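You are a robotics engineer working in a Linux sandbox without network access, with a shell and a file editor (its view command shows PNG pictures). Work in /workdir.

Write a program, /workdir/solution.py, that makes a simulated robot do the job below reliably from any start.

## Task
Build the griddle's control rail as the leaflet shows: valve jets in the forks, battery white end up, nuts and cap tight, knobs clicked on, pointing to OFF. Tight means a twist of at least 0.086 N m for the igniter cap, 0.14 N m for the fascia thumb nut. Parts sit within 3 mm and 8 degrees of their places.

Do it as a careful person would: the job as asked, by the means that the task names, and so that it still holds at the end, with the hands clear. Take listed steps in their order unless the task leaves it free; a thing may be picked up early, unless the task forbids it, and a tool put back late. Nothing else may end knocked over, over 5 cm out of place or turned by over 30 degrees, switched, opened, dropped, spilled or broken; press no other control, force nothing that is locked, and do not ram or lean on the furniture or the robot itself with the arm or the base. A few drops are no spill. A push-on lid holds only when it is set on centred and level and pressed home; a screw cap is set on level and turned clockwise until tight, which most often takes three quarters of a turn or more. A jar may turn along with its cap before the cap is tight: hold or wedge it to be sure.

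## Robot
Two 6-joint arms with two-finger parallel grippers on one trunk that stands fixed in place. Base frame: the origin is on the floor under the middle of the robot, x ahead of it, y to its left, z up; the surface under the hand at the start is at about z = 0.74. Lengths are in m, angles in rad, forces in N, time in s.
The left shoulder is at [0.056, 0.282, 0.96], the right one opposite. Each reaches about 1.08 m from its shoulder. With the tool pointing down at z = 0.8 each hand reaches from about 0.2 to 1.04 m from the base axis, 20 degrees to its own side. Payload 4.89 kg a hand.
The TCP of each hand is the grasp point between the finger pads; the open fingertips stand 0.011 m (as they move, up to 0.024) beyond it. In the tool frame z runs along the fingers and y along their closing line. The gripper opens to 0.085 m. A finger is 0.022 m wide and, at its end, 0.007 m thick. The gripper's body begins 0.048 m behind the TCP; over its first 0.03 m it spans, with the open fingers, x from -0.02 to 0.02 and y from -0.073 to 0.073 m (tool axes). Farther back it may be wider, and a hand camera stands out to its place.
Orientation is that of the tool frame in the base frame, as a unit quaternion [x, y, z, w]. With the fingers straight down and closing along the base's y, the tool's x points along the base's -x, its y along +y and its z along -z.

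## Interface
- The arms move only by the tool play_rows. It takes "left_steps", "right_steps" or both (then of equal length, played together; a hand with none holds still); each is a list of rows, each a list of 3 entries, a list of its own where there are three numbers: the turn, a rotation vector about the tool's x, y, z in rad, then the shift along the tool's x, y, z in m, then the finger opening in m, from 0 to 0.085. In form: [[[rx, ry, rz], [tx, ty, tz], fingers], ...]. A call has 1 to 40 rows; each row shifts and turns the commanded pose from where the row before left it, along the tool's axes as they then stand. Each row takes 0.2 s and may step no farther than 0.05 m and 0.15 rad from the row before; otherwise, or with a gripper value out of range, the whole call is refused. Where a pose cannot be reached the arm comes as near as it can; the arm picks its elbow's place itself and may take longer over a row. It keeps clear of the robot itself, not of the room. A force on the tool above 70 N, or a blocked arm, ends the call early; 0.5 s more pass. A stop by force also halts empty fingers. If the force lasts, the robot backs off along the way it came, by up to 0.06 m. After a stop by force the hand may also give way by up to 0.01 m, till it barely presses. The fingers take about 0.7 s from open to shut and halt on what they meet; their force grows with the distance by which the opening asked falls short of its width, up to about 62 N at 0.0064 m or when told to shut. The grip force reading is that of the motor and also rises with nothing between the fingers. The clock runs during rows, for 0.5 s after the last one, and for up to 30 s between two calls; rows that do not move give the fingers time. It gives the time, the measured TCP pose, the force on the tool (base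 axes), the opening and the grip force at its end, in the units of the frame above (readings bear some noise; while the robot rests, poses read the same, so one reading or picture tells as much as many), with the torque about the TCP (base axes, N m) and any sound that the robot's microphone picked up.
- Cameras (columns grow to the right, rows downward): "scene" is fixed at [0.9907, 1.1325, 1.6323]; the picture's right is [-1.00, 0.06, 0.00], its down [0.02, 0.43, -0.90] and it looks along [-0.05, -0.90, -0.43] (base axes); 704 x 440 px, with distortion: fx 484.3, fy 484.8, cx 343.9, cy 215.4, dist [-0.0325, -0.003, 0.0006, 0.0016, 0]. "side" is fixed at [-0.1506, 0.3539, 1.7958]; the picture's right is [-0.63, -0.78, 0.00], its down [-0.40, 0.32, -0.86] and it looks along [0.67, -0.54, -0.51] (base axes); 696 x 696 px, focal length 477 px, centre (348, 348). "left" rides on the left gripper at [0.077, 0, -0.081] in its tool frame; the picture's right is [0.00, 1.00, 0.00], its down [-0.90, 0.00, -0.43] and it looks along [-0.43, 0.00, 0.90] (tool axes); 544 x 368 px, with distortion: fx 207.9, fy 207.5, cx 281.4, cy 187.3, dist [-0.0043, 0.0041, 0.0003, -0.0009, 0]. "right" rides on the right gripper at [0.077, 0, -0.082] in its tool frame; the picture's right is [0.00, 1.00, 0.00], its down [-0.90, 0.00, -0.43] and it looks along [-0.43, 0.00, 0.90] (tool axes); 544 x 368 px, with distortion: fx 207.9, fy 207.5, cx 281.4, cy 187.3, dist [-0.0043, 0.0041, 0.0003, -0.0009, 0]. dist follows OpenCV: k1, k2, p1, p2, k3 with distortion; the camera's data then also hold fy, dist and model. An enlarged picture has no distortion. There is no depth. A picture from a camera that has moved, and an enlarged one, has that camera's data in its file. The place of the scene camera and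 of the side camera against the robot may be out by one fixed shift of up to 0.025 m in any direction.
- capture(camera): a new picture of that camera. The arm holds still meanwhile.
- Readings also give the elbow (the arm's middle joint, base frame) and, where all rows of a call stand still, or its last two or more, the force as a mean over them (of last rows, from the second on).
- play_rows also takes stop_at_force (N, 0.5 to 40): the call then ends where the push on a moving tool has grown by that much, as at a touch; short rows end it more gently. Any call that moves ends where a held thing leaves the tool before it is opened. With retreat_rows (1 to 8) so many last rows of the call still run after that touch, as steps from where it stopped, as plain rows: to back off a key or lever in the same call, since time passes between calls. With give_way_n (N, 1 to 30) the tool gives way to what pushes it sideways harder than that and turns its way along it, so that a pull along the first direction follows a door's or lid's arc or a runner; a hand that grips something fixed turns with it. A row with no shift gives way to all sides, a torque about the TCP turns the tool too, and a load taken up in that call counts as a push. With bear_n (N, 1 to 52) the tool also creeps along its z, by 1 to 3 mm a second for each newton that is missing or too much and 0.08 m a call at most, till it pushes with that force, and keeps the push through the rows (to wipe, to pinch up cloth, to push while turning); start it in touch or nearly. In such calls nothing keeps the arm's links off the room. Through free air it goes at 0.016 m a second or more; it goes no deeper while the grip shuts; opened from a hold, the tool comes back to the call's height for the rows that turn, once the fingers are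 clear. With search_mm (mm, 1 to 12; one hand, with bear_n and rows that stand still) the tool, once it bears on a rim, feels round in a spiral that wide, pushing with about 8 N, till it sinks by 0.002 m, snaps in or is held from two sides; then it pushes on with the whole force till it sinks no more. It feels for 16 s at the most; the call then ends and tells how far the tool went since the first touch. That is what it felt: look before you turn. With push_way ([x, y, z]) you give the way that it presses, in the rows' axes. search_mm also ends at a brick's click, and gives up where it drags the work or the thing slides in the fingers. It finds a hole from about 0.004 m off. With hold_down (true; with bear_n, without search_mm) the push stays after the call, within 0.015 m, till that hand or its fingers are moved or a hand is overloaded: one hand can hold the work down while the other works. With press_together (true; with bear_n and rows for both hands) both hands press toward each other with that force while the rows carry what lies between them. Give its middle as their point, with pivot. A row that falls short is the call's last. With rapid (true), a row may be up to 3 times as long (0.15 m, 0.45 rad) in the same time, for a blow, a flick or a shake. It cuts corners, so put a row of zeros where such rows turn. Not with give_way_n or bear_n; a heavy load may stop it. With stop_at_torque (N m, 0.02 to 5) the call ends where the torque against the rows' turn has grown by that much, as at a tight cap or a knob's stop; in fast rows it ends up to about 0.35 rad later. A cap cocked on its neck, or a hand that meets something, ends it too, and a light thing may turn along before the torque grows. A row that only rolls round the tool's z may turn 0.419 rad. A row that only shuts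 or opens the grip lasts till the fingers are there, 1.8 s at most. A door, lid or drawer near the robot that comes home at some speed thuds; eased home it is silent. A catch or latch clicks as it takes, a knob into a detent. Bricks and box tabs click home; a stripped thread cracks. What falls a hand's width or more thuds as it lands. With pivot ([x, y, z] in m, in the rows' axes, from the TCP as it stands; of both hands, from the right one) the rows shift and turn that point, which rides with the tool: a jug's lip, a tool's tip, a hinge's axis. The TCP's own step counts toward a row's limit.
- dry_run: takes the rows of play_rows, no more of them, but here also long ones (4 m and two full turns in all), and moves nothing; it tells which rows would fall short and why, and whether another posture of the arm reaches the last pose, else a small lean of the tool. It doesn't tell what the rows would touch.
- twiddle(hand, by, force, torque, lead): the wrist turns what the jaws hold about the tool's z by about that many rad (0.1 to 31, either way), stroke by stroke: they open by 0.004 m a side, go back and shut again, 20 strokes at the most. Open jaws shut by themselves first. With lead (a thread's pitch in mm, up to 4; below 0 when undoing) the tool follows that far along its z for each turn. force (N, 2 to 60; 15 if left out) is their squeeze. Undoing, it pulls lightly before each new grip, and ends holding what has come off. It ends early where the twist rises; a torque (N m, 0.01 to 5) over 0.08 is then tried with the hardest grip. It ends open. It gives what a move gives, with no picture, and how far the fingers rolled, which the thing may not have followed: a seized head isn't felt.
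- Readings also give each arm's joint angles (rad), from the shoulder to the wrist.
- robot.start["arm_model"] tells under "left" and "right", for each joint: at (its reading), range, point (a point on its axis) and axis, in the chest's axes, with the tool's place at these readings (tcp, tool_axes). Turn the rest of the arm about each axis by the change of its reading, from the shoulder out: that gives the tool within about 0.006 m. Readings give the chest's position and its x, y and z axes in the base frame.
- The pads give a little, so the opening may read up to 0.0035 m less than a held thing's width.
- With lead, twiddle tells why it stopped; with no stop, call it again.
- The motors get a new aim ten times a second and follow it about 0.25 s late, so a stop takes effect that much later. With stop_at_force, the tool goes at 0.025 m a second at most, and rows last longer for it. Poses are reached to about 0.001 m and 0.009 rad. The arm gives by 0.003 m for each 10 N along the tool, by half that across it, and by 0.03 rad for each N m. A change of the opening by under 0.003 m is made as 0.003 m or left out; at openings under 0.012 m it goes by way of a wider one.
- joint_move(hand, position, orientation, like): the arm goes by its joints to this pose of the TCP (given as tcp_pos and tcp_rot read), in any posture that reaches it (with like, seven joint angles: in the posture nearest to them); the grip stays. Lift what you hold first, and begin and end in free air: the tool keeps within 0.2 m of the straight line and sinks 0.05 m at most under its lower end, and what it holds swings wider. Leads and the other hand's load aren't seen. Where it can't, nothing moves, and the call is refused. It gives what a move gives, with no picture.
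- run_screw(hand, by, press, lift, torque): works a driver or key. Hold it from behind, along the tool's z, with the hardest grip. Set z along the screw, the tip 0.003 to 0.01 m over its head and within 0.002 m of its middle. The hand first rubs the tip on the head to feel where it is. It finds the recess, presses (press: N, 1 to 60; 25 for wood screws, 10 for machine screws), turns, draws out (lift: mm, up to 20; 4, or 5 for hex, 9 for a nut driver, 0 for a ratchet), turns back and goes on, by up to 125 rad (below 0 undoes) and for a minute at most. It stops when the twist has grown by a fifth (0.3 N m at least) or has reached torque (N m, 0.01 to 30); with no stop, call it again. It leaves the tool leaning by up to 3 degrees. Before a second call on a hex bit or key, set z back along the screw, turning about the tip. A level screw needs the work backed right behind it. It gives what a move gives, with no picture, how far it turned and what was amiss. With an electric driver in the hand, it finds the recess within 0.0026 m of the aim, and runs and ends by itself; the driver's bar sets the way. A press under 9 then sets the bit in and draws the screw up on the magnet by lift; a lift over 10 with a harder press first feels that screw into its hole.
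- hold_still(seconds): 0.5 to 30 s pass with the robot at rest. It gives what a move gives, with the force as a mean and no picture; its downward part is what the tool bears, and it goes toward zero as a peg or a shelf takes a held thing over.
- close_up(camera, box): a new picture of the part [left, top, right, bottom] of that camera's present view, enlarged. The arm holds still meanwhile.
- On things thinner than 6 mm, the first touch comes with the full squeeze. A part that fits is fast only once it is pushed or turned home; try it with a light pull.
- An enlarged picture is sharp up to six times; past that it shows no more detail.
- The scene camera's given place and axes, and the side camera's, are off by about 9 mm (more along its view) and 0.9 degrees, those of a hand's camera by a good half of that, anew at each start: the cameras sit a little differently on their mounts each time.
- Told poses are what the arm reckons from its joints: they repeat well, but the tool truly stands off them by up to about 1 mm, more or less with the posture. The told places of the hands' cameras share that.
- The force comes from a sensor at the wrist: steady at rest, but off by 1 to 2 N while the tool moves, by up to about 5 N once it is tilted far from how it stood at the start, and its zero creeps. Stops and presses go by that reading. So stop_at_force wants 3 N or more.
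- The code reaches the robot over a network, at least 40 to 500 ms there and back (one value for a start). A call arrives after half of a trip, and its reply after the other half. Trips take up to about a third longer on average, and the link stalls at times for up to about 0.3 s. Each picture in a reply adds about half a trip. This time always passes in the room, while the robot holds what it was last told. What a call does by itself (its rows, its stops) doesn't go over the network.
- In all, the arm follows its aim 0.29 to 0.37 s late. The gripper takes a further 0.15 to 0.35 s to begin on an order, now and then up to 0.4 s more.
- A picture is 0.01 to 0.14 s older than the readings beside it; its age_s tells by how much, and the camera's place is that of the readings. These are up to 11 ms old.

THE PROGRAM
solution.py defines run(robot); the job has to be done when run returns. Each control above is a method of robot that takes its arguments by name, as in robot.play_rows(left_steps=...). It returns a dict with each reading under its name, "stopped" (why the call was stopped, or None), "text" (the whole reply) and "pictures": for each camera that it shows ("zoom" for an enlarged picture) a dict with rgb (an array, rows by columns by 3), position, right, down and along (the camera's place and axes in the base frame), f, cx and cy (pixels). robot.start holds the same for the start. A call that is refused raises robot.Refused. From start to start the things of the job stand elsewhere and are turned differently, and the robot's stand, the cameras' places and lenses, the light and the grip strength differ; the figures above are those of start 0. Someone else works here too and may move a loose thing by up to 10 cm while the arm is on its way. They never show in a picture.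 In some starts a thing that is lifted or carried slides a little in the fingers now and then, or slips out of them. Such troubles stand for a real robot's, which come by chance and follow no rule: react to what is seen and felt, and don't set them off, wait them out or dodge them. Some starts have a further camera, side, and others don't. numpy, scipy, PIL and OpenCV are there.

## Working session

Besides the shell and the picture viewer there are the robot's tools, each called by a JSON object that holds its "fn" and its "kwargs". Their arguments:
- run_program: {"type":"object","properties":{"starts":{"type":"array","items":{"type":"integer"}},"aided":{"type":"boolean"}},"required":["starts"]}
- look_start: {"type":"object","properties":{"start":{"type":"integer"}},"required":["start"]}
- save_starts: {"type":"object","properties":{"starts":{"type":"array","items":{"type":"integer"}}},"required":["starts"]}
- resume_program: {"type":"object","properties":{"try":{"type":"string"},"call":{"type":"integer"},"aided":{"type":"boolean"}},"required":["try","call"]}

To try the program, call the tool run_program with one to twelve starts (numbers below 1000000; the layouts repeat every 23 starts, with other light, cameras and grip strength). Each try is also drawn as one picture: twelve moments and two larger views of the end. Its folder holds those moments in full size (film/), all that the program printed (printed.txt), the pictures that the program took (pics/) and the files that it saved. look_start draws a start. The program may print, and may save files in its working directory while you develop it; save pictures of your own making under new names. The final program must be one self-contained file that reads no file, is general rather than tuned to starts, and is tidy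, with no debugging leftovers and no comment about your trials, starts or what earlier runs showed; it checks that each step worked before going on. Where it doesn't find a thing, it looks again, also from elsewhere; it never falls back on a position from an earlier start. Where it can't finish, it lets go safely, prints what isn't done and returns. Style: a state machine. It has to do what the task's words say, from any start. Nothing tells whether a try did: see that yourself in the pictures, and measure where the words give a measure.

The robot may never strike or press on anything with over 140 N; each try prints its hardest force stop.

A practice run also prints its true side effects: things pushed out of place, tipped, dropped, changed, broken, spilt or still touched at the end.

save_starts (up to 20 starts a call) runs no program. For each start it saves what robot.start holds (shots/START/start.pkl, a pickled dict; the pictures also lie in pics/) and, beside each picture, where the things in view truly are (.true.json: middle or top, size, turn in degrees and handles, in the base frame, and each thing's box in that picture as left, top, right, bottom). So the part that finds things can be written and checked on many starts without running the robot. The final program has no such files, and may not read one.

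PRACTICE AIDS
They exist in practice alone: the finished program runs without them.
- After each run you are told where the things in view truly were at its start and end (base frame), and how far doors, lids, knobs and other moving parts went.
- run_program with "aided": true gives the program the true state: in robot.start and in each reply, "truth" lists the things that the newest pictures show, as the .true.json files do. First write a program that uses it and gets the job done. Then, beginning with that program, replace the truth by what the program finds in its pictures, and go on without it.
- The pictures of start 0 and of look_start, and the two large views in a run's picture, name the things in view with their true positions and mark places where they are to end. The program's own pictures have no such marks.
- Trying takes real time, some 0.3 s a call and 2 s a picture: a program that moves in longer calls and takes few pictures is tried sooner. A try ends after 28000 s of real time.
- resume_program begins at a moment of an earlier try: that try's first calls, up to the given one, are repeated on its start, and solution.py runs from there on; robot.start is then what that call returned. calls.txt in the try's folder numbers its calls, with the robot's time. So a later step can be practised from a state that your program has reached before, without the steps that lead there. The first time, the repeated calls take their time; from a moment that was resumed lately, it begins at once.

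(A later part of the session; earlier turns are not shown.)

```bash
cd /workdir; cat dev/src/80_assemble.py dev/src/90_job.py
```

```text
# --------------------------------------------------------------------------
# Putting parts in their places
# --------------------------------------------------------------------------

SEATED, SLIDING_FORCE = 4.5 * MM, 10
# How high over its seat a part may come to rest before it is screwed or pressed home.
RESTS = {"nut": 11 * MM, "cap": 8 * MM, "knob": 7 * MM}
# A thread's pitch and its length, and the twist that counts as tight.
THREADS = {"nut": (1 * MM, 6 * MM, 0.14), "cap": (2 * MM, 4 * MM, 0.086)}


def check_assembly(crew):
    """Looks at both ends of the rail and at its middle, to know how it stands before the fascia goes on."""
    bench, views = crew.bench, []
    for y in (0.12, -0.12):
        point = carry(bench.rail, (0, y, 0.06))
        views += crew.close_views(point, 0.085, count=1)
    track_assembly(bench, views, bench.rail[:3, 3], slack(1e-4, 0.02, 0.005, 0.001), (5, 3, 2, 1.3, 0.8, 0.6))


def present(crew, move):
    """Holds the part beside and above its seat, measures both in one picture, and returns the seat."""
    arm, bench, kind, seat = move.arm, crew.bench, move.part.kind, move.target
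    tool = seat @ inverse(arm.held.frame)
    aside = -0.09 * seat[:3, 0] if kind.name == "fascia" else -0.03 * tool[:3, 0]
    hover = shifted(tool, (kind.entry + HOVER) * Z + aside)
    hover[:3, 3] = arm.kinematics.drawn_in(hover[:3, 3], hover[:3, 2])[0]
    crew.travel(arm, hover)
    view = arm.look(kind.shape.surround(arm.tool @ arm.held.frame, 0.012), ball(seat[:3, 3] + 0.01 * Z, 0.04))
    measure_hold(arm, view)
    held, before = (kind.shape, view.tool @ arm.held.frame), bench.rail
    snap("present", view, bench.assembly() + [held])  #dev
    seat = track_assembly(bench, [view], seat[:3, 3], slack(1e-4, 0.0005, 0.003, 0.001), (4, 3, 2, 1.3, 0.8, 0.6),
                          [held]) @ seat
    move.target = bench.rail @ inverse(before) @ move.target
    if kind.name != "fascia":
        shape, frame = counterpart(bench, seat)
        others = [held] + [body for body in bench.assembly() if body[1] is not frame]
        lifted = [(shape, shifted(frame, (seat - move.target)[:3, 3]))]
        motion = displacement(lifted, pose(None, seat[:3, 3]), [view], slack(1e-4, 1e-4, 0.001, 1e-5),
                              (1.3, 0.8, 0.6), others)
        trace("counterpart", tw(seat, motion @ seat))  #dev
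        seat = motion @ seat
    snap("present", view, bench.assembly() + [held])  #dev
    return seat


def counterpart(bench, seat):
    """The body that a part meets at its seat: a valve or the barrel, or else the rail."""
    below = [part for part in bench.fitted if part.kind.name in ("valve", "barrel")
             and np.linalg.norm((part.frame - seat)[:2, 3]) < 0.01]
    return below[0].body if below else (RAIL, bench.rail)


def height_over(arm, seat):
    return float(((arm.tool @ arm.held.frame)[:3, 3] - seat[:3, 3]) @ Z)


def lower(arm, seat, depth):
    """Brings the held part over its seat and down until it touches, or to that height above the seat."""
    tool = aligned(arm, seat)
    arm.go(shifted(tool, max(arm.aim[2, 3] - tool[2, 3], 0) * Z))
    arm.go(shifted(tool, (arm.held.kind.entry + 0.006) * Z))
    arm.follow([shifted(tool, (arm.held.kind.entry + 0.005) * Z)])
    return arm.touch(shifted(tool, depth * Z), 4, step=0.002)


def is_down(arm, seat, height):
    """Whether the held part is that low over its seat. One that seems too high may only have slid in the fingers."""
    if height_over(arm, seat) > height:
        check_hold(arm)
    trace("height", hh(arm, seat))  #dev
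    return height_over(arm, seat) < height


def press(arm, force):
    """Goes on down until the held part bears with that force."""
    for _ in range(3):
        arm.bear(force, rows=6)
        if arm.force[2] > 0.6 * force:
            return


def ease(arm):
    arm.bear(2, rows=6)


def sink(arm, seat, height):
    """Lets the held part slide down to that height over its seat, feeling for the way in where it has to."""
    lower(arm, seat, -3 * MM)
    trace("touch", hh(arm, seat))  #dev
    press(arm, SLIDING_FORCE)
    if is_down(arm, seat, height):
        return True
    arm.bear(SLIDING_FORCE, search_mm=4)
    press(arm, SLIDING_FORCE)
    return is_down(arm, seat, height)


def drop_in(arm, seat):
    """Feeds the battery into the barrel as far as the fingers allow."""
    drop = arm.held.kind.drop
    if lower(arm, seat, drop) and not is_down(arm, seat, drop + 8 * MM):
        arm.bear(5, search_mm=3)
        ease(arm)
    return is_down(arm, seat, drop + 8 * MM)


def insert(arm, seat):
    """Lets the held part down into its place, as far as it goes unturned and unpressed. True if it got there."""
    if arm.held.kind.drop:
        return drop_in(arm, seat)
    down = sink(arm, seat, RESTS.get(arm.held.kind.name, SEATED))
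    ease(arm)
    return down or "snap" in arm.heard


def recentre(arm, tool):
    """Takes the open fingers back to the thread's axis."""
    arm.follow(arm.sweep(arm.aim, tool))


def regrip(arm, seat, height):
    """Lets go of a nut or the cap at that height over its seat and sets the fingers evenly round it."""
    kind, tool = arm.held.kind, aligned(arm, seat)
    tool = pose(swing(tool[:3, 2], -Z) @ tool[:3, :3], seat[:3, 3] + fitting_grips(kind)[0].tool[2, 3] * Z)
    tool = tool @ pose(None, -arm.off_centre * Y)
    arm.set_fingers(opening_for(arm.width, MARGINS[0]))
    recentre(arm, shifted(tool, height * Z))
    arm.held = Part(kind, inverse(tool) @ seat)


def tighten(arm, upright, wanted):
    """Turns on with the hardest grip until the wrist feels the wanted twist. Returns the most that it felt."""
    opening, twists = arm.opening, []
    for _ in range(3):
        arm.set_fingers(0)
        unloaded = arm.moment[2]
        for _ in range(5):
            arm.play([arm.aim @ pose(turn(Z, angle)) for angle in (0.06, 0.12, 0.18)], loaded=True)
            twists.append(arm.moment[2] - unloaded)
            if len(twists) > 1 and min(twists[-2:]) > wanted:
                break
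        arm.set_fingers(opening)
        recentre(arm, upright)
        trace("twists", np.round(twists, 2))  #dev
        if min(twists[-2:]) > wanted:
            break
    return sorted(twists)[-2]


def screw_home(arm, seat):
    """Turns a nut or the cap that rests on its thread until it is tight. One that binds early is undone again."""
    pitch, length, tight = THREADS[arm.held.kind.name]
    height = min(height_over(arm, seat), length)
    regrip(arm, seat, max(height, 1.5 * MM))
    lowest = aligned(arm, seat)
    for _ in range(4):
        turns = np.clip(height / pitch + 1, 1.5, 3)
        stopped = arm.twiddle(by=2 * np.pi * turns, force=15, torque=tight, lead=pitch / MM)
        height -= pitch * abs(arm.reply["fingers rolled"]) / (2 * np.pi)
        upright = shifted(lowest, max(height, 1.5 * MM) * Z)
        recentre(arm, upright)
        trace("twiddled", hh(arm, seat), height)  #dev
        if stopped and height < 1.2 * MM:
            break
    if height < 1.2 * MM and tighten(arm, upright, tight + 0.05) > tight:
        return True
    unscrew(arm, pitch)
    return False


def unscrew(arm, pitch):
    """Undoes a nut or the cap until it is off its thread and in the fingers."""
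    replies = (arm.twiddle(by=-31, force=30, lead=-pitch / MM) for _ in range(5))
    if "come off" not in next(filter(None, replies), ""):
        raise Setback(f"the {arm.held.kind.name} does not come off its thread")
    arm.set_fingers(0)


def click_home(arm, _seat):
    """Presses a knob onto its stem until it snaps on. Where nothing is heard, a light pull tells whether it did."""
    for force in (22, 34, 44, 52):
        if "snap" not in arm.heard:
            arm.bear(force, rows=6)
    trace("pressed", hh(arm, _seat), arm.heard)  #dev
    ease(arm)
    return "snap" in arm.heard or arm.touch(shifted(arm.aim, 8 * MM * Z), 4, step=0.001)


FASTENINGS = {"nut": screw_home, "cap": screw_home, "knob": click_home}


def as_seen(part, views, bench, heights=(0,)):
    """A part where the views show it best: in its place, or at about one of some heights over it."""
    shape, seat = part.body
    others = bench.bodies(without=[part])
    freedom = slack(0.02, 0.05, 0.002, 0.002)
    frames = [respun(shape, fit(shape, shifted(seat, height * Z), views, freedom, others=others), views, others)
              for height in heights]
    best = max((Part(part.kind, frame, edge_support(shape, frame, views, others)) for frame in frames),
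               key=lambda seen: seen.score)
    trace("after", round(best.score, 2), tw(seat, best.frame))  #dev
    snap("after", views[0], [best.body] + others)  #dev
    return best


def is_seated(part, seat):
    offset = (part.frame - seat)[:3, 3]
    return (part.score > FAIR_SCORE and np.linalg.norm(offset[:2]) < 2.5 * MM and abs(offset[2]) < 3.5 * MM
            and np.linalg.norm(turn_between(seat, part.frame) * [1, 1, part.kind.period > 0]) < 0.075)


def take_hold(crew, move, part):
    """Shuts the fingers on a part that is on the rail."""
    move.arm.opening = opening_for(move.grip.width, MARGINS[1])
    crew.travel(move.arm, backed(part.frame @ move.grip.tool, STANDOFF))
    close_on(move.arm, part, move.grip, MARGINS[1])


def turn_to_off(crew, move, knob):
    """Turns a knob that has snapped on askew until it points the right way."""
    arm = move.arm
    take_hold(crew, move, knob)
    turned = arm.aim @ pose(turn(Z, -turn_between(knob.frame, move.target)[2]))
    arm.play(arm.line(arm.aim, turned) + [turned], loaded=True, stop_at_torque=0.2)
    let_go(arm, MARGINS[1])


# --------------------------------------------------------------------------
# The job
# --------------------------------------------------------------------------

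MOST_SETBACKS, MOST_ATTEMPTS, MOST_MOVES = 8, 3, 8
Stage = enum.IntEnum("Stage", "LOOSE LINED_UP INSERTED FASTENED")


class Job:
    """The state machine. Each state is a method that returns the next one; a setback leads to recover."""

    def __init__(self, robot):
        self.robot, self.crew = robot, Crew(robot)
        self.move = self.seat = self.seen = None
        self.stage = Stage.LOOSE  # how far the part of that move has come
        self.unchecked = None  # that part, while it is taken to be in its place but has not been seen there
        self.setbacks = self.attempts = self.moves = 0  # since a part was last fitted

    def run(self):
        state = self.look_round
        while state is not None:
            trace("STATE", state.__name__)  #dev
            try:
                state = state()
            except Exception as setback:  # a refused call or a picture that fits nothing counts as one too
                print(f"{state.__name__}: {setback}")
                trace("SETBACK", setback if isinstance(setback, Setback) else "UNEXPECTED " + __import__("traceback").format_exc())  #dev
                self.setbacks += 1
                state = self.recover if self.setbacks <= MOST_SETBACKS else self.give_up

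    def undone(self):
        bench = self.crew.bench
        return [kind for kind in KINDS.values() if bench is None or bench.open_seats(kind)]

    def look_round(self):
        crew, views = self.crew, self.crew.survey()
        if crew.bench is None:
            crew.find_bench(views)
        else:
            find_assembly(crew.bench, views)
        crew.take_stock(views, thorough=self.setbacks > 1)
        for p in crew.bench.loose: trace("HAVE", describe(p))  #dev
        truth_of(self.robot, "")  #dev
        return self.examine if self.unchecked else self.choose

    def choose(self):
        if not self.undone():
            return self.finish
        self.moves, self.attempts = self.moves + 1, 0
        if self.moves > MOST_MOVES + self.setbacks:
            self.moves = 0
            raise Setback("moving parts about leads nowhere")
        self.move = plan_step(self.crew, self.undone()[0])
        trace("MOVE", describe(self.move.part), isinstance(self.move, Move) and (self.move.arm.hand, self.move.final, self.move.margin), self.move.target[:3, 3])  #dev
        return self.haul if isinstance(self.move, Haul) else self.pick

    def haul(self):
        carry_out(self.crew, self.move)
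        return self.choose

    def pick(self):
        move = self.move
        if move.part.kind.name == "fascia":
            before = self.crew.bench.rail
            check_assembly(self.crew)
            move.target = self.crew.bench.rail @ inverse(before) @ move.target
        pick_up(self.crew, move)
        return self.line_up if move.final else self.set_down

    def set_down(self):
        put_down(self.crew, self.move.arm, self.move.target)
        return self.choose

    def line_up(self):
        self.seat, self.stage = present(self.crew, self.move), Stage.LINED_UP
        return self.insert

    def insert(self):
        return self.fasten if insert(self.move.arm, self.seat) else self.draw_back

    def fasten(self):
        self.stage, fastening = Stage.INSERTED, FASTENINGS.get(self.move.part.kind.name)
        return self.draw_back if fastening and not fastening(self.move.arm, self.seat) else self.release

    def draw_back(self):
        """Lifts the part off its place for another attempt, unless the rail would come along."""
        arm, kind = self.move.arm, self.move.part.kind
        self.stage, self.attempts = Stage.LINED_UP, self.attempts + 1
        if arm.touch(shifted(arm.aim, (kind.entry + HOVER - height_over(arm, self.seat)) * Z), 8):
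            self.stage = Stage.INSERTED
            raise Setback(f"the {kind.name} is stuck at its place")
        if self.attempts >= MOST_ATTEMPTS:
            raise Setback(f"the {kind.name} does not go into its place")
        return self.line_up

    def release(self):
        self.stage = Stage.FASTENED
        let_go(self.move.arm, MARGINS[1])
        self.take_as_placed()
        return self.verify

    def verify(self):
        """Looks at the part from where the hand stands."""
        part = self.unchecked
        view = self.move.arm.look(part.kind.shape.surround(part.frame, 0.02))
        truth_of(self.robot, self.move.part.kind.name, "rail")  #dev
        return self.tick_off if is_seated(as_seen(part, [view], self.crew.bench), part.frame) else self.examine

    def examine(self):
        """In doubt, looks at the part's place from two sides, and at the rail too."""
        bench, part, kind = self.crew.bench, self.unchecked, self.unchecked.kind
        views = list(self.crew.close_views(part.centre, 0.08, arm=self.move.arm))
        track_assembly(bench, views, part.centre, slack(1e-4, 0.02, 0.005, 0.001), (6, 4, 3, 2, 1.3, 0.8, 0.6))
        self.seen, self.move.target = as_seen(part, views, bench, np.arange(0, kind.entry, 3 * MM)), part.frame
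        fast = self.stage is Stage.FASTENED or kind.name not in FASTENINGS
        if fast and is_seated(self.seen, part.frame):
            return self.tick_off
        self.attempts += 1
        if self.seen.score < FAIR_SCORE or self.attempts > MOST_ATTEMPTS:
            self.take_as_loose()
            raise Setback(f"the {kind.name} is not seen in its place")
        spun = part.frame @ pose(turn(Z, turn_between(part.frame, self.seen.frame)[2]))
        return self.turn_knob if fast and kind.name == "knob" and is_seated(self.seen, spun) else self.take_again

    def turn_knob(self):
        turn_to_off(self.crew, self.move, self.seen)
        return self.verify

    def take_again(self):
        """Takes hold of a part that rests at its place, to fasten it or to put it in anew."""
        move, offset = self.move, (self.seen.frame - self.move.target)[:3, 3]
        take_hold(self.crew, move, self.seen)
        self.take_as_loose()
        self.seat = shifted(move.target, offset * [1, 1, 0])
        return self.fasten if offset[2] < RESTS.get(move.part.kind.name, -np.inf) else self.draw_back

    def tick_off(self):
        trace("DONE", self.move.part.kind.name)  #dev
        save_state(self.crew, f"state{len(self.crew.bench.fitted)}.pk")  #dev
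        self.unchecked, self.stage = None, Stage.LOOSE
        self.setbacks = self.moves = 0
        return self.choose

    def recover(self):
        """Frees the hands and looks round anew. A part that had come as far as its place may have stayed there."""
        self.free_hands()
        if self.unchecked:
            self.attempts += 1
            if self.attempts > MOST_ATTEMPTS:
                self.take_as_loose()
        elif self.stage is not Stage.LOOSE:
            self.attempts = 0
            self.take_as_placed()
        return self.look_round

    def take_as_placed(self):
        self.unchecked = Part(self.move.part.kind, self.move.target)
        self.crew.bench.fitted.append(self.unchecked)

    def take_as_loose(self):
        self.crew.bench.fitted.remove(self.unchecked)
        self.unchecked, self.stage = None, Stage.LOOSE

    def free_hands(self):
        """Lifts the hands. A part that is in its place is left there, any other is put back where it was taken."""
        reply = self.robot.hold_still(seconds=0.5)
        for arm in self.crew.arms:
            arm.resync(reply)
            if self.stage >= Stage.INSERTED and arm is self.move.arm and (arm.held or not arm.opening):
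                let_go(arm, MARGINS[1])
            if arm.held:
                held, arm.held = arm.held, None
                arm.set_fingers(0)
                arm.held = held if arm.width > EMPTY_WIDTH else None
            if arm.held:
                home = self.move.part.frame @ self.move.grip.tool
                if np.linalg.norm((arm.tool - home)[:2, 3]) > 0.015:
                    lift(arm)
                    self.crew.travel(arm, shifted(home, 0.05 * Z))
                leave(arm)
            lift(arm)

    def finish(self):
        for arm in self.crew.arms:
            self.crew.park(arm)
        print("The control rail is built.")

    def give_up(self):
        last_steps = [functools.partial(action, arm) for action in (leave, self.crew.park) for arm in self.crew.arms]
        for step in (self.free_hands, *last_steps):
            try:
                step()
            except Exception as setback:
                print(f"give_up: {setback}")
        print("Not done: " + ", ".join(kind.name for kind in self.undone()))


def run(robot):
    robot = Logged(robot)  #dev
    Job(robot).run()
```

```bash
cd /workdir; cat dev/src/60_arm.py dev/src/65_crew.py dev/src/48_bench.py
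```

```text
# --------------------------------------------------------------------------
# Arms
# --------------------------------------------------------------------------

EMPTY_WIDTH = 3 * MM


class Arm:
    """One arm with its gripper and camera. It keeps track of the pose last commanded."""

    ROW_SHIFT, ROW_TURN, ROW_ROLL, MOST_ROWS = 0.048, 0.145, 0.4, 40

    def __init__(self, robot, hand):
        self.robot, self.hand = robot, hand
        self.kinematics = Kinematics(robot.start, hand)
        self.reply = robot.start
        self.aim, self.doubt = self.tool, 1.0
        self.opening = min(self.reply[hand + "_opening"], WIDE_OPEN)
        self.camera = Camera(robot.start["pictures"][hand], self.tool)
        self.side = 1 if hand == "left" else -1
        self.held = None  # a part, with its pose in the tool's frame
        self.off_centre = 0.0  # how far along the tool's y the camera shows the middle between the fingers
        self.heard = ""  # the sounds since the fingers last took hold

    @property
    def tool(self):
        return pose(Rotation.from_quat(self.reply[self.hand + "_tcp_rot"]).as_matrix(),
                    self.reply[self.hand + "_tcp_pos"])

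    @property
    def width(self):
        return self.reply[self.hand + "_opening"]

    @property
    def force(self):
        return np.array(self.reply[self.hand + "_ft_force"])

    @property
    def moment(self):
        return np.array(self.reply[self.hand + "_moment"])

    def bodies(self, tool):
        held = [(self.held.kind.shape, tool @ self.held.frame)] if self.held else []
        return [(gripper_shape(self.width if self.held else self.opening), tool)] + held

    def rows(self, path):
        """The rows that lead through poses, which are then taken as commanded."""
        rows = []
        for target in path:
            shift = self.aim[:3, :3].T @ (target[:3, 3] - self.aim[:3, 3])
            spin = turn_between(self.aim, target)
            rows.append([spin.round(7).tolist(), shift.round(7).tolist(), float(self.opening)])
            self.aim = target
        return {self.hand + "_steps": rows}

    def resync(self, reply):
        """After a call that moved the commanded pose by itself, goes on from the measured one."""
        self.reply = reply
        self.aim, self.doubt = self.tool, 25.0

    def take_note(self, reply):
        self.reply = reply
        self.heard += reply["text"].partition("heard:")[2].partition("\n")[0]
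        if self.held and (self.width < EMPTY_WIDTH or "left the tool" in (reply["stopped"] or "")):
            raise Setback(f"the {self.held.kind.name} slipped from the fingers")

    def play(self, path, loaded=False, **options):
        """Runs through poses, one to a row. Returns why it was stopped, or None."""
        for first in range(0, len(path), self.MOST_ROWS):
            self.take_note(self.robot.play_rows(**self.rows(path[first:first + self.MOST_ROWS]), **options))
            if self.reply["stopped"] or "bear_n" in options:
                self.resync(self.reply)
                return self.reply["stopped"]
        if not loaded:
            gain = 1.0 if gap(self.aim, self.tool) > 3 * MM else self.doubt / (self.doubt + 1)
            self.aim = blend(self.aim, self.tool, gain)
            self.doubt = self.doubt * (1 - gain) + 0.02 if gain < 1 else 1.0
        return None

    def _rows_needed(self, start, end, step):
        spin = turn_between(start, end)
        only_roll = gap(start, end) < 1e-9 and np.hypot(spin[0], spin[1]) < 1e-9
        return max(gap(start, end) / step, np.linalg.norm(spin) / (self.ROW_ROLL if only_roll else self.ROW_TURN))

    def line(self, start, end, step=ROW_SHIFT):
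        count = max(1, int(np.ceil(self._rows_needed(start, end, step))))
        return [blend(start, end, (i + 1) / count) for i in range(count)]

    def _resample(self, corners):
        """Evenly spaced rows along a dense chain of poses."""
        costs = np.cumsum([0] + [max(gap(a, b) / self.ROW_SHIFT, np.linalg.norm(turn_between(a, b)) / self.ROW_TURN)
                                 for a, b in zip(corners, corners[1:])])
        marks = np.linspace(0, costs[-1], max(1, int(np.ceil(costs[-1]))) + 1)[1:]
        places = np.interp(marks, costs + 1e-9 * np.arange(len(costs)), np.arange(len(costs)))
        return [blend(corners[min(int(p), len(corners) - 2)], corners[min(int(p), len(corners) - 2) + 1],
                      p - min(int(p), len(corners) - 2)) for p in places[:-1]] + [corners[-1]]

    def sweep(self, start, end):
        """Rows from one pose to another that stay within reach and within the wrist's range."""
        kinematics = self.kinematics
        rolls = kinematics.roll(start), kinematics.roll(end)
        lean = Rotation.from_matrix(swing(start[:3, 2], end[:3, 2])).as_rotvec()
        count = int(max(gap(start, end) / 0.03, abs(rolls[1] - rolls[0]) / 0.15, np.linalg.norm(lean) / 0.15)) + 1
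        between = [kinematics.rolled(start[:3, 3] + s * (end[:3, 3] - start[:3, 3]), turn(lean, s) @ start[:3, 2],
                                     rolls[0] + s * (rolls[1] - rolls[0])) for s in np.arange(1, count) / count]
        return self._resample([start] + between + [end])

    def raised(self, tool, level):
        if tool[2, 3] >= level:
            return tool
        position, _ = self.kinematics.drawn_in(np.array([tool[0, 3], tool[1, 3], level]), tool[:3, 2])
        return pose(tool[:3, :3], position)

    def follow(self, path):
        """Runs through poses in free air."""
        target = path[-1]
        for _ in range(2):
            if self.play(path + [target]):
                raise Setback(f"the {self.hand} arm was stopped on its way: {self.reply['stopped']}")
            if gap(self.tool, target) < 3 * MM:
                return
            path = self.line(self.aim, target)
        raise Setback(f"the {self.hand} arm fell short of its aim")

    def go(self, target, step=ROW_SHIFT):
        self.follow(self.line(self.aim, target, step))

    def go_over(self, target, level):
        """Up to a level, across, and down to the target."""
        corners = [self.aim, self.raised(self.aim, level), self.raised(target, level), target]
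        self.follow([row for start, end in zip(corners, corners[1:]) if start is not end
                     for row in self.sweep(start, end)])

    def touch(self, target, force, step=0.003):
        """Moves straight toward the target until it feels the force. True if it did."""
        return self.play(self.line(self.aim, target, step), stop_at_force=force) is not None

    def bear(self, force, rows=3, **options):
        """Pushes straight down with a steady force."""
        return self.play([self.aim] * rows, bear_n=force, push_way=(-self.aim[2, :3]).round(5).tolist(), **options)

    def set_fingers(self, opening):
        self.opening = float(np.clip(opening, 0, WIDE_OPEN))
        self.play([self.aim], loaded=True)

    def twiddle(self, **options):
        """Turns what is between the fingers, stroke by stroke. Returns why it was stopped, or None."""
        self.take_note(self.robot.twiddle(hand=self.hand, **options))
        self.resync(self.reply)
        self.opening = min(self.width, WIDE_OPEN)
        return self.reply["stopped"]

    def look(self, *clouds, box=None):
        """An enlarged picture that holds clouds of points, or of a box in the camera's view."""
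        if box is None:
            box = self.camera.box_round(self.tool, np.vstack(clouds))
        picture = self.robot.close_up(camera=self.hand, box=box)["pictures"]["zoom"]
        return View(picture, self.camera, self.width)


# --------------------------------------------------------------------------
# Both arms together: moving about and looking round
# --------------------------------------------------------------------------

TABLE_LEVEL = 0.74
HIGH_LEVEL = TABLE_LEVEL + 0.24
SURVEY_BOX = (0.2, 0.0, 0.83, 0.63)
SURVEY_STATIONS = (0.44, 0.18, -0.12, -0.37, -0.62)
SURVEY_SHIFTS = ((0, 0), (0.03, 0.11), (-0.05, -0.09))
# Distance, heading, slant and lean of the views from which a camera is measured against the rail.
GAUGING_VIEWS = ((0.26, 0, 0.1, 0), (0.16, 0, 0.5, 0), (0.16, 1.5, 0.5, 0), (0.16, -1.5, 0.5, 0),
                 (0.16, -2.4, 0.5, 0), (0.17, -0.9, 0.9, 0.5), (0.17, 0, 1.0, 0.6))


class Crew:
    """The two arms. One works while the other waits out of its way."""

    def __init__(self, robot):
        self.arms = [Arm(robot, hand) for hand in HANDS]
        self.bench = None
        self.surveys = 0

    def other(self, arm):
        return self.arms[arm is self.arms[0]]

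    def nearer(self, point):
        return self.arms[int(point[1] < 0)]

    def park(self, arm):
        place = pose(TOOL_DOWN, (0.48, 0.6 * arm.side, 1.05))
        if gap(arm.tool, place) > 0.01:
            arm.go_over(place, HIGH_LEVEL)

    def travel(self, arm, target, alone=True):
        """Moves to the target at the lowest level at which the way is clear."""
        if alone:
            self.park(self.other(arm))
        room = Room(self.bench)
        for level in np.arange(min(arm.aim[2, 3], target[2, 3]), HIGH_LEVEL + 0.1, 0.02):
            start = arm.raised(arm.aim, level)
            rows = arm.sweep(start, arm.raised(target, level))
            if all(room.passes(arm, blend(a, b, share), 0.014 if a is not start and b is not rows[-1] else 0.006)
                   for share in (0.5, 0.25, 0.75) for a, b in zip([start] + rows, rows)):
                return arm.go_over(target, level)
        raise Setback("there is no clear way for the " + arm.hand + " hand")

    def play_both(self, paths, **options):
        """Runs both hands through their poses together."""
        left, right = (arm.rows(path) for arm, path in zip(self.arms, paths))
        reply = self.arms[0].robot.play_rows(**left, **right, **options)
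        for arm in self.arms:
            arm.resync(reply)
        if reply["stopped"]:
            raise Setback("the hands were stopped: " + reply["stopped"])

    def survey(self):
        """Pictures of the whole bench from above, each time from somewhat different places."""
        dx, dy = SURVEY_SHIFTS[self.surveys % len(SURVEY_SHIFTS)]
        self.surveys += 1
        views = []
        for y in SURVEY_STATIONS:
            arm = self.arms[int(y < 0)]
            tool = arm.camera.tool_for(np.array([0.8 + dx, y + dy, TABLE_LEVEL]), 0.39, -arm.side * np.pi / 2, 0)
            tool[:3, 3] = arm.kinematics.drawn_in(tool[:3, 3], tool[:3, 2])[0]
            arm.opening = WIDE_OPEN
            self.park(self.other(arm))
            arm.go_over(tool, HIGH_LEVEL)
            views.append(arm.look(box=np.round(np.tile(arm.camera.size, 2) * SURVEY_BOX).astype(int).tolist()))
        return views

    def gauge(self, arm, board, rail, survey):
        """Measures a hand's camera against its end of the rail. Returns where it finds the board and that end."""
        end, views = (0, 0.16 * arm.side, 0), []
        point = carry(rail, end) + 0.048 * Z
        self.park(self.other(arm))
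        for distance, heading, slant, lean in GAUGING_VIEWS:
            tool = arm.raised(arm.camera.tool_for(point, distance, heading * arm.side, slant, lean), rail[2, 3] + 0.13)
            tool[:3, 3] = arm.kinematics.drawn_in(tool[:3, 3], tool[:3, 2])[0]
            if arm.kinematics.reaches(tool):
                arm.go_over(tool, rail[2, 3] + 0.13)
                views.append(arm.look(ball(point, 0.054)))
        board, rail = measure_camera(board, rail, views, [view for view in survey if view.camera is arm.camera])
        supports = [edge_support(RAIL, rail, [view]) for view in views]
        trace("gauge", arm.hand, rail[:3, 3], board[:3, 3], np.round(supports, 2), arm.camera.correction[:3, 3])  #dev
        if np.mean(supports) < 0.55 or min(supports) < 0.42:
            raise Setback("the rail was not seen clearly")
        return board, carry(rail, end)

    def find_bench(self, views):
        """Finds the board and the rail in a survey, and measures both cameras."""
        board = find_board(views, TABLE_LEVEL)
        for arm in self.arms:
            arm.camera.correction = np.eye(4)
            balance(arm.camera, views, board)
        board, rail = calibrate(board, board, views, (16, 12, 9, 6, 4, 3))
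        trace("rough", edge_support(RAIL, rail, views))  #dev
        if edge_support(RAIL, rail, views) < 0.4:
            board, rail = calibrate(board, find_bar(views, board), views, (16, 12, 9, 6, 4, 3))
        (board, right), (other, left) = (self.gauge(arm, board, rail, views) for arm in reversed(self.arms))
        if abs(left[2] - right[2]) > 4 * MM:
            raise Setback("the hands do not agree on the rail's height")
        rail = pose(turn(Z, angle_about(Z, Y, left - right)), (left + right) / 2)
        self.bench = Bench(flattened(blend(board, other, 0.5), rail[2, 3]), rail, views)

    def viewpoints(self, arm, point):
        """Poses from which a hand's camera has a clear view of a point, the handiest first."""
        room = Room(self.bench)
        for lean, (heading, slant) in itertools.product((0, 0.3, 0.6), (
                (0, 0.35), (-1.3, 0.6), (1.3, 0.6), (0, 0), (-0.6, 0.6), (0.6, 0.6), (-2.3, 0.5), (2.3, 0.5))):
            tool = arm.camera.tool_for(point, 0.21, heading * arm.side, slant + 0.7 * lean, lean)
            tool = shifted(tool, max(0.0, self.bench.level + 0.115 - tool[2, 3]) * Z)
            if room.passes(arm, tool, 0.016) and room.shows(arm, tool, point):
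                yield tool

    def close_views(self, point, radius, count=2, arm=None):
        """Close views of a place from directions well apart, as they are taken."""
        arm, sights = arm or self.nearer(point), []
        arm.opening = WIDE_OPEN
        for tool in self.viewpoints(arm, point):
            sight = point - carry(tool, arm.camera.mount[:3, 3])
            if all(angle_between(sight, other) > 0.45 for other in sights):
                sights.append(sight)
                self.travel(arm, tool)
                yield arm.look(ball(point, radius))
                if len(sights) == count:
                    return

    def inspect(self, seed, arm=None):
        """Looks closely at a seed, and adds the parts that clearly are there. Returns a doubtful one, or None."""
        bench = self.bench
        charts = [Chart(view, bench, bench.bodies()) for view in self.close_views(seed.point, 0.058, arm=arm)]
        seeds = [seed] if charts else []
        while seeds:
            part = identify(list(filter(bench.missing, seeds[0].kinds)), seeds[0].point, charts, bench, bench.bodies())
            trace("inspect", seeds[0].point, [k.name for k in seeds[0].kinds], describe(part))  #dev
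            if part is None or part.score < GOOD_SCORE:
                return part
            bench.loose.append(part)
            for chart in charts:
                chart.explain(bench.bodies())
            seeds = [other for other in charts[0].seeds()
                     if other.promise > 0.5 and np.linalg.norm(other.point - seed.point) < 0.035]
        return None

    def take_stock(self, views, thorough):
        """Drops the parts that are no longer where they were, and looks for all that are missing."""
        bench = self.bench
        charts = [Chart(view, bench, bench.bodies(without=bench.loose)) for view in views]
        bench.loose = [part for part in bench.loose if still_there(part, charts, bench)]
        if bench.missing(KINDS["fascia"]):
            bench.loose += filter(None, [find_fascia(views, bench, (0.006,) + (0.05, 0.09) * thorough, bench.bodies())])
        tried, doubtful, last = [], [], self.arms[1].tool[:3, 3]
        while True:
            for chart in charts:
                chart.explain(bench.bodies())
            seeds = [seed for chart in charts for seed in chart.seeds()
                     if seed.promise > (0.1 if thorough else 0.22) and any(map(bench.missing, seed.kinds))
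                     and all(np.linalg.norm(seed.point - point) > 0.012 for point in tried)]
            if not seeds:
                break
            seed = max(seeds, key=lambda seed: (
                (seed.promise + (seed.promise > 0.45)) * (1 if bench.missing(seed.kinds[0]) else 0.3)
                + 0.3 * (self.nearer(seed.point) is self.nearer(last)) - np.linalg.norm(seed.point - last) / 2))
            last = seed.point
            tried.append(last)
            doubtful += filter(None, [self.inspect(seed)])
        if bench.fitted or thorough:
            self.search_deck()
        if thorough:
            bench.admit(doubtful)

    def search_deck(self):
        """Looks along the top of what is built for missing parts that have fallen onto it."""
        bench = self.bench
        for y in np.linspace(-0.192, 0.192, 9):
            if kinds := [kind for kind in KINDS.values() if kind.telltales and bench.missing(kind)]:
                self.inspect(Seed(carry(bench.rail, (0, y, bench.deck[1] - bench.level + 0.012)), kinds, 1))


# --------------------------------------------------------------------------
# The bench: what is known to be where
# --------------------------------------------------------------------------

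class Bench:
    """The table, the board with the rail, and the parts found so far."""

    def __init__(self, board, rail, views):
        self.board, self.rail = board, rail
        self.loose, self.fitted = [], []
        self.shunned = []  # tool poses at which taking or setting down a part has failed
        self.table_span = self._table_span(views)

    def _table_span(self, views):
        grid = Grid(shifted(self.board, -BOARD_HEIGHT * Z), (-0.4, 0.21), (-0.9, 0.9), 0.004)
        x, y = grid.local[..., 0], grid.local[..., 1]
        top = within(x, y, BOARD_SPAN, 0.012)
        for view in views:
            colours, shown = grid.lay(view, colours_of(view.balanced()))
            alike = likeness(colours)
            top |= shown & (alike[MATERIALS.index("wood")] > alike[MATERIALS.index("other")] + 2.5)
        rows = ndimage.binary_closing(top[:, np.abs(y[0]) < 0.4].mean(axis=1) > 0.5, iterations=2)
        columns = ndimage.binary_closing(top[np.abs(x[:, 0]) < 0.14].mean(axis=0) > 0.4, iterations=2)
        spans = []
        for inside, places in ((rows, x[:, 0]), (columns, y[0])):
            runs, _ = ndimage.label(inside)
            run = places[runs == runs[np.abs(places).argmin()]]
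            spans.append((run.min() / MM, run.max() / MM))
        return spans

    @property
    def level(self):
        return self.board[2, 3]

    def local(self, points):
        return carry(inverse(self.board), points)

    def over(self, spans, points, margin):
        local = self.local(points)
        return within(local[..., 0], local[..., 1], spans, margin)

    def on_board(self, points, margin=0.0):
        return self.over(BOARD_SPAN, points, margin)

    def on_table(self, points, margin=0.0):
        return self.over(self.table_span, points, margin)

    def ground(self, points, margin=0.0):
        return self.level - BOARD_HEIGHT * ~self.on_board(points, margin)

    @property
    def cover(self):
        """The fascia, once it is on the rail."""
        return next((part for part in self.fitted if part.kind.name == "fascia"), None)

    @property
    def deck(self):
        """The spans, in the rail's frame, and the level of the top of what is built so far."""
        return (FASCIA_SPAN, self.cover.frame[2, 3] + FASCIA_TOP) if self.cover else (BAR_SPAN, self.level + BAR_TOP)

    def footing(self, points):
        """The level on which things at those points would rest: the table, the board or the deck."""
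        (spans, top), (x, y, _) = self.deck, carry(inverse(self.rail), points).T
        return np.where(within(x, y, spans, -2 * MM) & (points[:, 2] > top - 8 * MM), top, self.ground(points, -MM))

    def clearance(self, shape, frame):
        """How far a shape floats above its footing."""
        points = carry(frame, np.vstack([shape.corners, shape.edge_points]))
        return float(np.min(points[:, 2] - self.footing(points)))

    def shuns(self, tool):
        return any(gap(tool, failed) < 6 * MM and np.abs(np.diag(failed[:3, :3].T @ tool[:3, :3])).min() > 0.9
                   for failed in self.shunned)

    def bodies(self, without=()):
        """Everything that stands on the table or the board, as shapes with their poses."""
        return ([(RAIL, self.rail), (STANDS, self.board)]
                + [part.body for part in self.loose + self.fitted if part not in without])

    def assembly(self):
        return [(RAIL, self.rail)] + [part.body for part in self.fitted]

    def move_assembly(self, motion):
        """Takes note that the rail, which only stands on the board, has slid with all that is on it."""
        rail = flattened(motion @ self.rail, self.level)
        for part in self.fitted:
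            part.frame = rail @ inverse(self.rail) @ part.frame
        self.rail = rail

    def missing(self, kind):
        return max(len(kind.places) - sum(part.kind is kind for part in self.loose + self.fitted), 0)

    def admit(self, doubtful):
        """Makes up for missing parts with the likeliest of some doubtful ones; a failed grip counts against one."""
        def likelihood(part):
            return part.score - 0.05 * sum(np.linalg.norm(tool[:3, 3] - part.centre) < 0.04 for tool in self.shunned)

        for part in sorted(doubtful, key=likelihood, reverse=True):
            apart = all(np.linalg.norm(part.centre - other.centre) > 0.012 for other in self.loose)
            if apart and self.missing(part.kind):
                self.loose.append(part)

    def open_seats(self, kind):
        seats = [self.rail @ pose(None, (0, y * MM, z * MM)) for y, z in kind.places]
        return [seat for seat in seats if not any(part.kind is kind and gap(part.frame, seat) < 0.02
                                                  for part in self.fitted)]
```

```bash
cd /workdir; ls runs/042_start202 | head; sed -n 245,268p runs/042_start202/calls.txt | cut -c1-260; cat runs/042_start202/printed.txt; cat dev/src/25_parts.py
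```

```text
calls.txt
film
film.png
pics
printed.txt
solution.py
245 531.6 s close_up
246 537.8 s play_rows
247 539.0 s play_rows
248 544.6 s play_rows
249 544.8 s close_up
250 548.7 s play_rows
251 548.9 s close_up
252 550.4 s play_rows
253 552.9 s play_rows
254 554.2 s play_rows
255 555.5 s play_rows
256 558.0 s play_rows
257 559.3 s play_rows
258 560.6 s play_rows
259 562.6 s play_rows
260 565.9 s play_rows
261 567.7 s play_rows
262 569.2 s play_rows
263 573.2 s play_rows
264 579.0 s play_rows
265 579.2 s close_up
266 583.8 s play_rows
267 588.3 s play_rows
268 588.5 s close_up
pick: the fascia is not where it was
haul: the fascia is not where it was
line_up: the fascia is not seen between the fingers
draw_back: the fascia does not go into its place
examine: the fascia is not seen in its place
draw_back: the fascia does not go into its place
examine: the fascia is not seen in its place
line_up: the rail is not where it was
examine: the fascia is not seen in its place
Not done: fascia, nut, battery, cap, knob


# --------------------------------------------------------------------------
# The parts. Each frame has its origin under the part's middle; on the finished rail all frames are
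# parallel, with x toward the forks and y toward the gas inlet.
# --------------------------------------------------------------------------

SOCKETS = (145, 80, -80, -145)
POSTS = (195, -195)
BOARD_HEIGHT = 12 * MM
WIDE_OPEN = 85 * MM
BOARD_SPAN, NAME_PLATE = ((-150, 180), (-420, 420)), ((-149, -130), (316, 420))
BAR_SPAN, FASCIA_SPAN = ((-16, 16), (-210, 210)), ((-29, 29), (-215, 215))
BAR_TOP, FASCIA_END, FASCIA_TOP, FASCIA_UNDERSIDE, DIAL_PITCH = 39 * MM, 215 * MM, 10.8 * MM, 9.3 * MM, 65 * MM


def rail_pieces():
    pieces = [block("black", *BAR_SPAN, (15, 39), 1.0),
              block("steel", (-16, 16), (-16, 16), (39, 51)),
              lathe("brass", (210, 11), (220, 11), at=(0, 0, 27), axis=Y, sides=6, outlined=False),
              lathe("brass", (220, 7), (236, 7), at=(0, 0, 27), axis=Y, sides=12, outlined=False)]
    for side in (-1, 1):
        pieces += [stroke((13.8 * side, -13, 51), (13.8 * side, 13, 51)),
                   stroke((-13, 13.8 * side, 51), (13, 13.8 * side, 51)),
                   block("steel", (-50, 50), (170 * side - 14.7, 170 * side + 14.7), (0, 3))]
    for y in SOCKETS:
        pieces += [lathe("brass", (39, 11.9), (51, 11.9), at=(0, y, 0)), rim(6.6, (0, y, 50)), rim(7.7, (0, y, 51)),
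                   block("steel", (24.3, 31.7), (y + 5.7, y + 8.7), (39, 61.3)),
                   block("steel", (24.3, 31.7), (y - 8.7, y - 5.7), (39, 61.3)),
                   block("steel", (16, 32), (y - 9, y + 9), (36, 39), outlined=False)]
    for y in POSTS:
        pieces += [lathe("steel", (39, 8), (75, 8), at=(0, y, 0)),
                   lathe("steel", (75, 2.8), (91.2, 2.8), (92, 2.0), at=(0, y, 0), sides=12)]
    return pieces


def fascia_pieces():
    pieces = [block("sage", *FASCIA_SPAN, (0, 10.8)), rim(11.4, (0, 0, 10.8))]
    for y in SOCKETS:
        pieces += [rim(5.5, (0, y, 10.8)), rim(28, (0, y, 10.8))]
    return pieces + [rim(3.5, (0, y, 10.8)) for y in POSTS]


RAIL = Shape(*rail_pieces(), spacing=2)
FASCIA = Shape(*fascia_pieces(), spacing=3, most_per_edge=28,
               hollow=Shape(block("other", (-27, 27), (-216, 216), (-1, 9)), spacing=20))
MAT = Shape(block("mat", *(np.array(BOARD_SPAN) + (2, -2)), (-0.4, 0)), spacing=12)
VALVE = Shape(lathe("brass", (0, 5.5), (0.8, 6.3), (11, 6.3)),
              block("brass", (-10.9, 10.9), (-10.9, 10.9), (11, 33), 1.8),
              lathe("brass", (33, 4), (60.3, 4), (61.3, 3), sides=16),
              lathe("brass", (11, 4.4), (32, 4.4), at=(0, 0, 17), axis=X, sides=16),
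              lathe("brass", (32.6, 4.8), (40.8, 4.8), at=(0, 0, 17), axis=X, sides=16))
BARREL = Shape(block("black", (-13, 13), (-13, 13), (0, 12)),
               lathe("black", (12, 13.5), (33.2, 13.5), (34, 12.7)),
               lathe("black", (34, 10.5), (52.2, 10.5), (52.9, 9.8)), rim(8.4, (0, 0, 52.9)))
BATTERY = Shape(lathe("green", (0, 6.95), (35, 6.95)), lathe("white", (35, 6.95), (47.9, 6.95), (48.4, 6.45)),
                lathe("steel", (48.4, 2.5), (50, 2.5), sides=12))
CAP = Shape(lathe("black", (0, 14.6), (21.8, 14.6), (22.7, 13.8)),
            lathe("red", (22.7, 11.1), (24.5, 11.1), (27.5, 8.1)), rim(11.3, (0, 0, 0), -Z))
NUT = Shape(lathe("steel", (0, 5.9), (4, 5.9)), lathe("steel", (4, 10.75), (13.5, 10.75)),
            rim(3.25, (0, 0, 13.5)), rim(3.5, (0, 0, 0), -Z))
KNOB = Shape(lathe("brown", (0, 17.9), (4.8, 17.9), (6.5, 16.1)),
             lathe("brown", (6.5, 12.1), (23.2, 12.1), (25.2, 10.1)),
             block("brown", (9, 19.2), (-4.4, 4.4), (6, 23.3), 1.3),
             block("white", (0, 11.5), (-1.6, 1.6), (25.2, 25.7)),
             block("white", (12, 18), (-1.6, 1.6), (23.3, 23.8)), rim(4.6, (0, 0, 0), -Z))
STANDS = Shape(*[lathe("beech", (0, 14.4), (12, 14.4), at=(x, y, 0), sides=16)
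                 for x, y in itertools.product((-70, 30), (280, 355))],
               lathe("beech", (0, 14.9), (14, 14.9), at=(-105, 70, 0), sides=16), spacing=3)


@dataclass(frozen=True, eq=False)
class Kind:
    name: str
    shape: Shape
    places: tuple      # the (y, z) of each one on the finished rail
    period: float      # the turn about its axis that leaves it the same, or zero if any turn does
    telltales: tuple   # the materials that give it away in a picture
    fingertips: tuple  # how far down it the fingers may reach to put it in its place
    azimuths: tuple    # and from which sides
    entry: float       # how far above its place it first meets its counterpart
    drop: float = 0.0  # how far above its place it is let go
    leans: tuple = (0,)  # how far the tool may lean against its axis
    standing: tuple = (0,)  # the tilts at which it may be let go to end up standing
    lying: float = np.pi / 2  # its tilt when it lies on its side


KINDS = {kind.name: kind for kind in (
    Kind("barrel", BARREL, ((0, 39),), np.pi / 2, ("black",), (16,), (0, np.pi / 6, np.pi / 3), 12 * MM),
    Kind("valve", VALVE, tuple((y, 40) for y in SOCKETS), 2 * np.pi, ("brass",), (14,), (0, np.pi), 11 * MM),
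    Kind("fascia", FASCIA, ((0, 66),), 2 * np.pi, (), (1.6,), (np.pi / 2, -np.pi / 2), 35 * MM,
         leans=(0, 0.2, -0.2)),
    Kind("nut", NUT, tuple((y, 77) for y in POSTS), 0.0, ("steel", "white"), (3.5,), (0,), 15 * MM),
    Kind("battery", BATTERY, ((0, 52),), 0.0, ("green", "white"), (36,), (0,), 40 * MM, 7 * MM),
    Kind("cap", CAP, ((0, 82),), 0.0, ("black", "red"), (6, 13.7), (0,), 14 * MM),
    Kind("knob", KNOB, tuple((y, 81) for y in SOCKETS), 2 * np.pi, ("brown",), (9, 13.7),
         tuple(side + turned for turned in (np.pi / 16, -np.pi / 16) for side in (0, np.pi)), 21 * MM,
         standing=(0, 0.3, 0.55), lying=np.radians(111)))}


@dataclass(eq=False)
class Part:
    kind: Kind
    frame: np.ndarray
    score: float = 0.0

    @property
    def body(self):
        return self.kind.shape, self.frame

    @property
    def centre(self):
        return carry(self.frame, self.kind.shape.centre)

    @property
    def tilt(self):
        return angle_between(self.frame[:3, 2], Z)

    def distances(self, points):
        return self.kind.shape.depths(carry(inverse(self.frame), points))


def fingertip(opening):
    """How far the fingertips stand beyond the TCP."""
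    return np.sqrt(0.0575 ** 2 - (opening / 2 - 0.0055) ** 2) - 0.0332


def link(width, *corners):
    """A flat link of the gripper from its (y, z) outline."""
    return Solid(np.array([(x, y, z) for x in (-width, width) for y, z in corners]) * MM, "black", False)


@functools.cache
def _gripper(opening, fingers_only):
    pad, tip = opening / 2, fingertip(opening * MM) / MM
    knee = 55.2 + 6.9 * opening / 85, -63.5 - 23.8 * opening / 85
    pieces = [block("black", (-31, 31), (-38, 38), (-95, -65), 8, False),
              lathe("black", (-240, 52), (-80, 52), sides=12, outlined=False),
              Solid(np.array([(x, y, z) for x, z in ((56, -87), (97, -68), (108, -92), (66, -112), (35, -125))
                              for y in (-45, 45)]) * MM, "other", False)]
    for side in (-1, 1):
        outlines = [(11, (pad, tip), (pad + 7.3, tip), (pad + 8.5, tip - 38), (pad, tip - 38)),
                    (13.5, (pad + 5, tip - 20), (pad + 12, tip - 22), (pad + 31, tip - 48), (pad + 28, tip - 57),
                     (pad + 2, tip - 48)),
                    (19.5, (pad + 2, tip - 42), (pad + 12, tip - 40), (20, -80), (8, -76)),
                    (9, (pad + 21, tip - 52), (pad + 30, tip - 46), (knee[0] + 7, knee[1]), (knee[0], knee[1] - 7),
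                     (30, -90))]
        pieces += [link(width, *[(side * y, z) for y, z in corners]) for width, *corners in outlines]
    return Shape(*pieces[3 * fingers_only:], spacing=5)


def gripper_shape(opening, fingers_only=False):
    return _gripper(round(opening / MM), fingers_only)
```

```bash
cd /workdir; ls runs | tr '\n' ' '; grep -l "span" runs/*/log.txt 2>/dev/null | tr '\n' ' '; cat dev/build.sh; ls dev dev/exp; cat dev/exp/flip.py
```

```text
003_start0 004_start0 005_start0 006_start0 007_start0 007_start14 007_start3 008_start0 008_start11 008_start14 008_start17 008_start19 008_start3 009_start0 009_start16 010_start0 011_start0 012_start0 013_start0 014_start0 014_start1 014_start2 015_start2 016_start2 017_start2 018_start2 019_start1 019_start2 019_start3 019_start4 020_start4 020_start5 020_start6 020_start7 020_start8 020_start9 021_start5 022_start10 022_start11 022_start12 022_start13 022_start14 022_start15 023_start17 023_start18 023_start19 023_start20 023_start21 023_start22 023_start39 024_start31 024_start34 024_start36 024_start37 024_start42 024_start46 024_start50 024_start51 025_start42 026_start30 026_start32 026_start36 026_start37 026_start38 026_start41 026_start42 026_start45 027_start35 027_start40 027_start45 027_start49 027_start57 027_start60 027_start65 027_start74 028_start33 028_start43 028_start47 028_start48 028_start52 028_start54 028_start59 028_start61 028_start65 028_start69 028_start73 028_start88 029_start54 030_start54 031_start43 032_start54 033_start100 033_start101 033_start103 033_start104 033_start105 033_start106 033_start108 033_start110 033_start111 033_start113 033_start114 033_start99 034_start99 035_start99 036_start99 037_start115 037_start116 037_start117 037_start118 037_start119 037_start120 037_start121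 037_start125 037_start130 037_start132 037_start134 037_start135 038_start117 038_start137 038_start141 038_start143 038_start145 038_start150 038_start152 038_start160 039_start161 039_start162 039_start164 039_start165 039_start167 039_start169 039_start171 039_start175 039_start177 039_start178 039_start180 039_start183 040_start161 041_start184 041_start185 041_start186 041_start187 041_start188 041_start189 041_start190 041_start191 041_start192 041_start193 041_start194 041_start195 042_start196 042_start197 042_start198 042_start199 042_start200 042_start201 042_start202 042_start203 042_start204 042_start205 042_start206 043_start202 044_start202 runs/024_start34/log.txt runs/024_start37/log.txt runs/024_start42/log.txt runs/024_start50/log.txt runs/026_start32/log.txt runs/026_start36/log.txt runs/026_start37/log.txt runs/026_start38/log.txt runs/026_start41/log.txt runs/026_start42/log.txt runs/026_start45/log.txt runs/027_start35/log.txt runs/027_start45/log.txt runs/027_start49/log.txt runs/027_start57/log.txt runs/027_start60/log.txt runs/028_start43/log.txt runs/028_start47/log.txt runs/028_start52/log.txt runs/028_start59/log.txt runs/028_start61/log.txt runs/028_start65/log.txt runs/028_start73/log.txt runs/028_start88/log.txt runs/033_start101/log.txt runs/033_start103/log.txt runs/033_start104/log.txt runs/033_start105/log.txt runs/033_start106/log.txt runs/033_start108/log.txt runs/033_start110/log.txt runs/033_start111/log.txt runs/033_start113/log.txt runs/033_start114/log.txt runs/037_start116/log.txt runs/037_start118/log.txt runs/037_start119/log.txt runs/037_start121/log.txt runs/037_start130/log.txt runs/037_start134/log.txt runs/037_start135/log.txt runs/038_start137/log.txt runs/038_start141/log.txt runs/038_start150/log.txt runs/038_start152/log.txt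 runs/038_start160/log.txt runs/039_start162/log.txt runs/039_start164/log.txt runs/039_start165/log.txt runs/039_start167/log.txt runs/039_start175/log.txt runs/039_start180/log.txt runs/039_start183/log.txt #!/bin/bash
# build.sh [extra.py ...] : concatenates the sources into solution.py. With extras: dev build (devlog + extras); without: lines marked #dev are stripped
cd /workdir
if [ $# -gt 0 ]; then cat dev/src/*.py dev/exp/devlog.py "$@" > solution.py; else cat dev/src/*.py | grep -v '#dev$' > solution.py; fi
python3 -m py_compile solution.py && wc -l solution.py
dev:
_a.py
_b.py
_c.py
_d.py
_e.py
_f.py
_g.py
_h.py
_i.py
_j.py
_k.py
_l.py
_m.py
_n.py
_nutloop.py
_nutloop2.py
_nutloop3.py
_o.py
_p.py
_q.py
_r.py
_s.py
_slips.py
_t.py
_u.py
_v.py
_w.py
_x.py
_y.py
_z.py
allcases.pk
allset.py
base0.py
bench.py
build.sh
dimfit.py
ed.py
exp
final_041.py
lg.sh
lib.py
lint.py
mc.py
models0.py
mont.py
nutb.py
nutbench.py
nutcases.pk
nutset.py
nuttrue.pk
pool.pk
sh.py
src
src_026
src_028
src_037
src_038
src_039
src_041

dev/exp:
chaos1.py
chaos2.py
collect.py
deck.py
deck_cfg.txt
devlog.py
e1.py
e2.py
e3.py
e4.py
e5.py
e6.py
flip.py
knobturn.py
none.py
undo.py
def resumed(robot, path):
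    robot = Logged(robot)
    crew, s = load_state(robot, path)
    job = Job.__new__(Job); real = Crew
    globals()['Crew'] = lambda r: crew
    job.__init__(robot); globals()['Crew'] = real
    return job
_plan_step = plan_step
_flipped = set()
def plan_step(crew, kind):
    n = len(crew.bench.fitted)
    nuts = sorted((p for p in crew.bench.loose if p.kind is kind), key=lambda p: -p.tilt)
    if kind.name != 'nut' or not nuts: return _plan_step(crew, kind)
    part = nuts[0]; P = Planner(crew, part)
    if part.tilt > 2.4: _flipped.add(n)
    if n in _flipped:
        return P.next_move() or _plan_step(crew, kind)
    trace('INJECT flip')
    can = lambda f: any(next(P.firm_grips(a, f, MARGINS[0], np.pi), None) for a in crew.arms)
    if part.tilt > 1.2:
        m = P.staged(MARGINS[0], np.pi, lambda f: True, 1) or P.staged(MARGINS[0], np.pi / 2, can, 6)
    else:
        m = P.staged(MARGINS[0], np.pi / 2, can, 3) or P.staged(MARGINS[0], np.pi / 2, lambda f: True, 1)
    return m or _plan_step(crew, kind)
def run(robot):
    exec(open('/workdir/dev/exp/deck_cfg.txt').read(), globals())
    job = resumed(robot, STATE)
    look = job.look_round
    first = [FIRST]
    def look_round():
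        if first[0]:
            first[0] = False
            return job.choose
        return look()
    job.look_round = look_round
    tick = job.tick_off
    def tick_off():
        r = tick()
        return r if len(job.crew.bench.fitted) < UNTIL else None
    job.tick_off = tick_off
    job.run()
```

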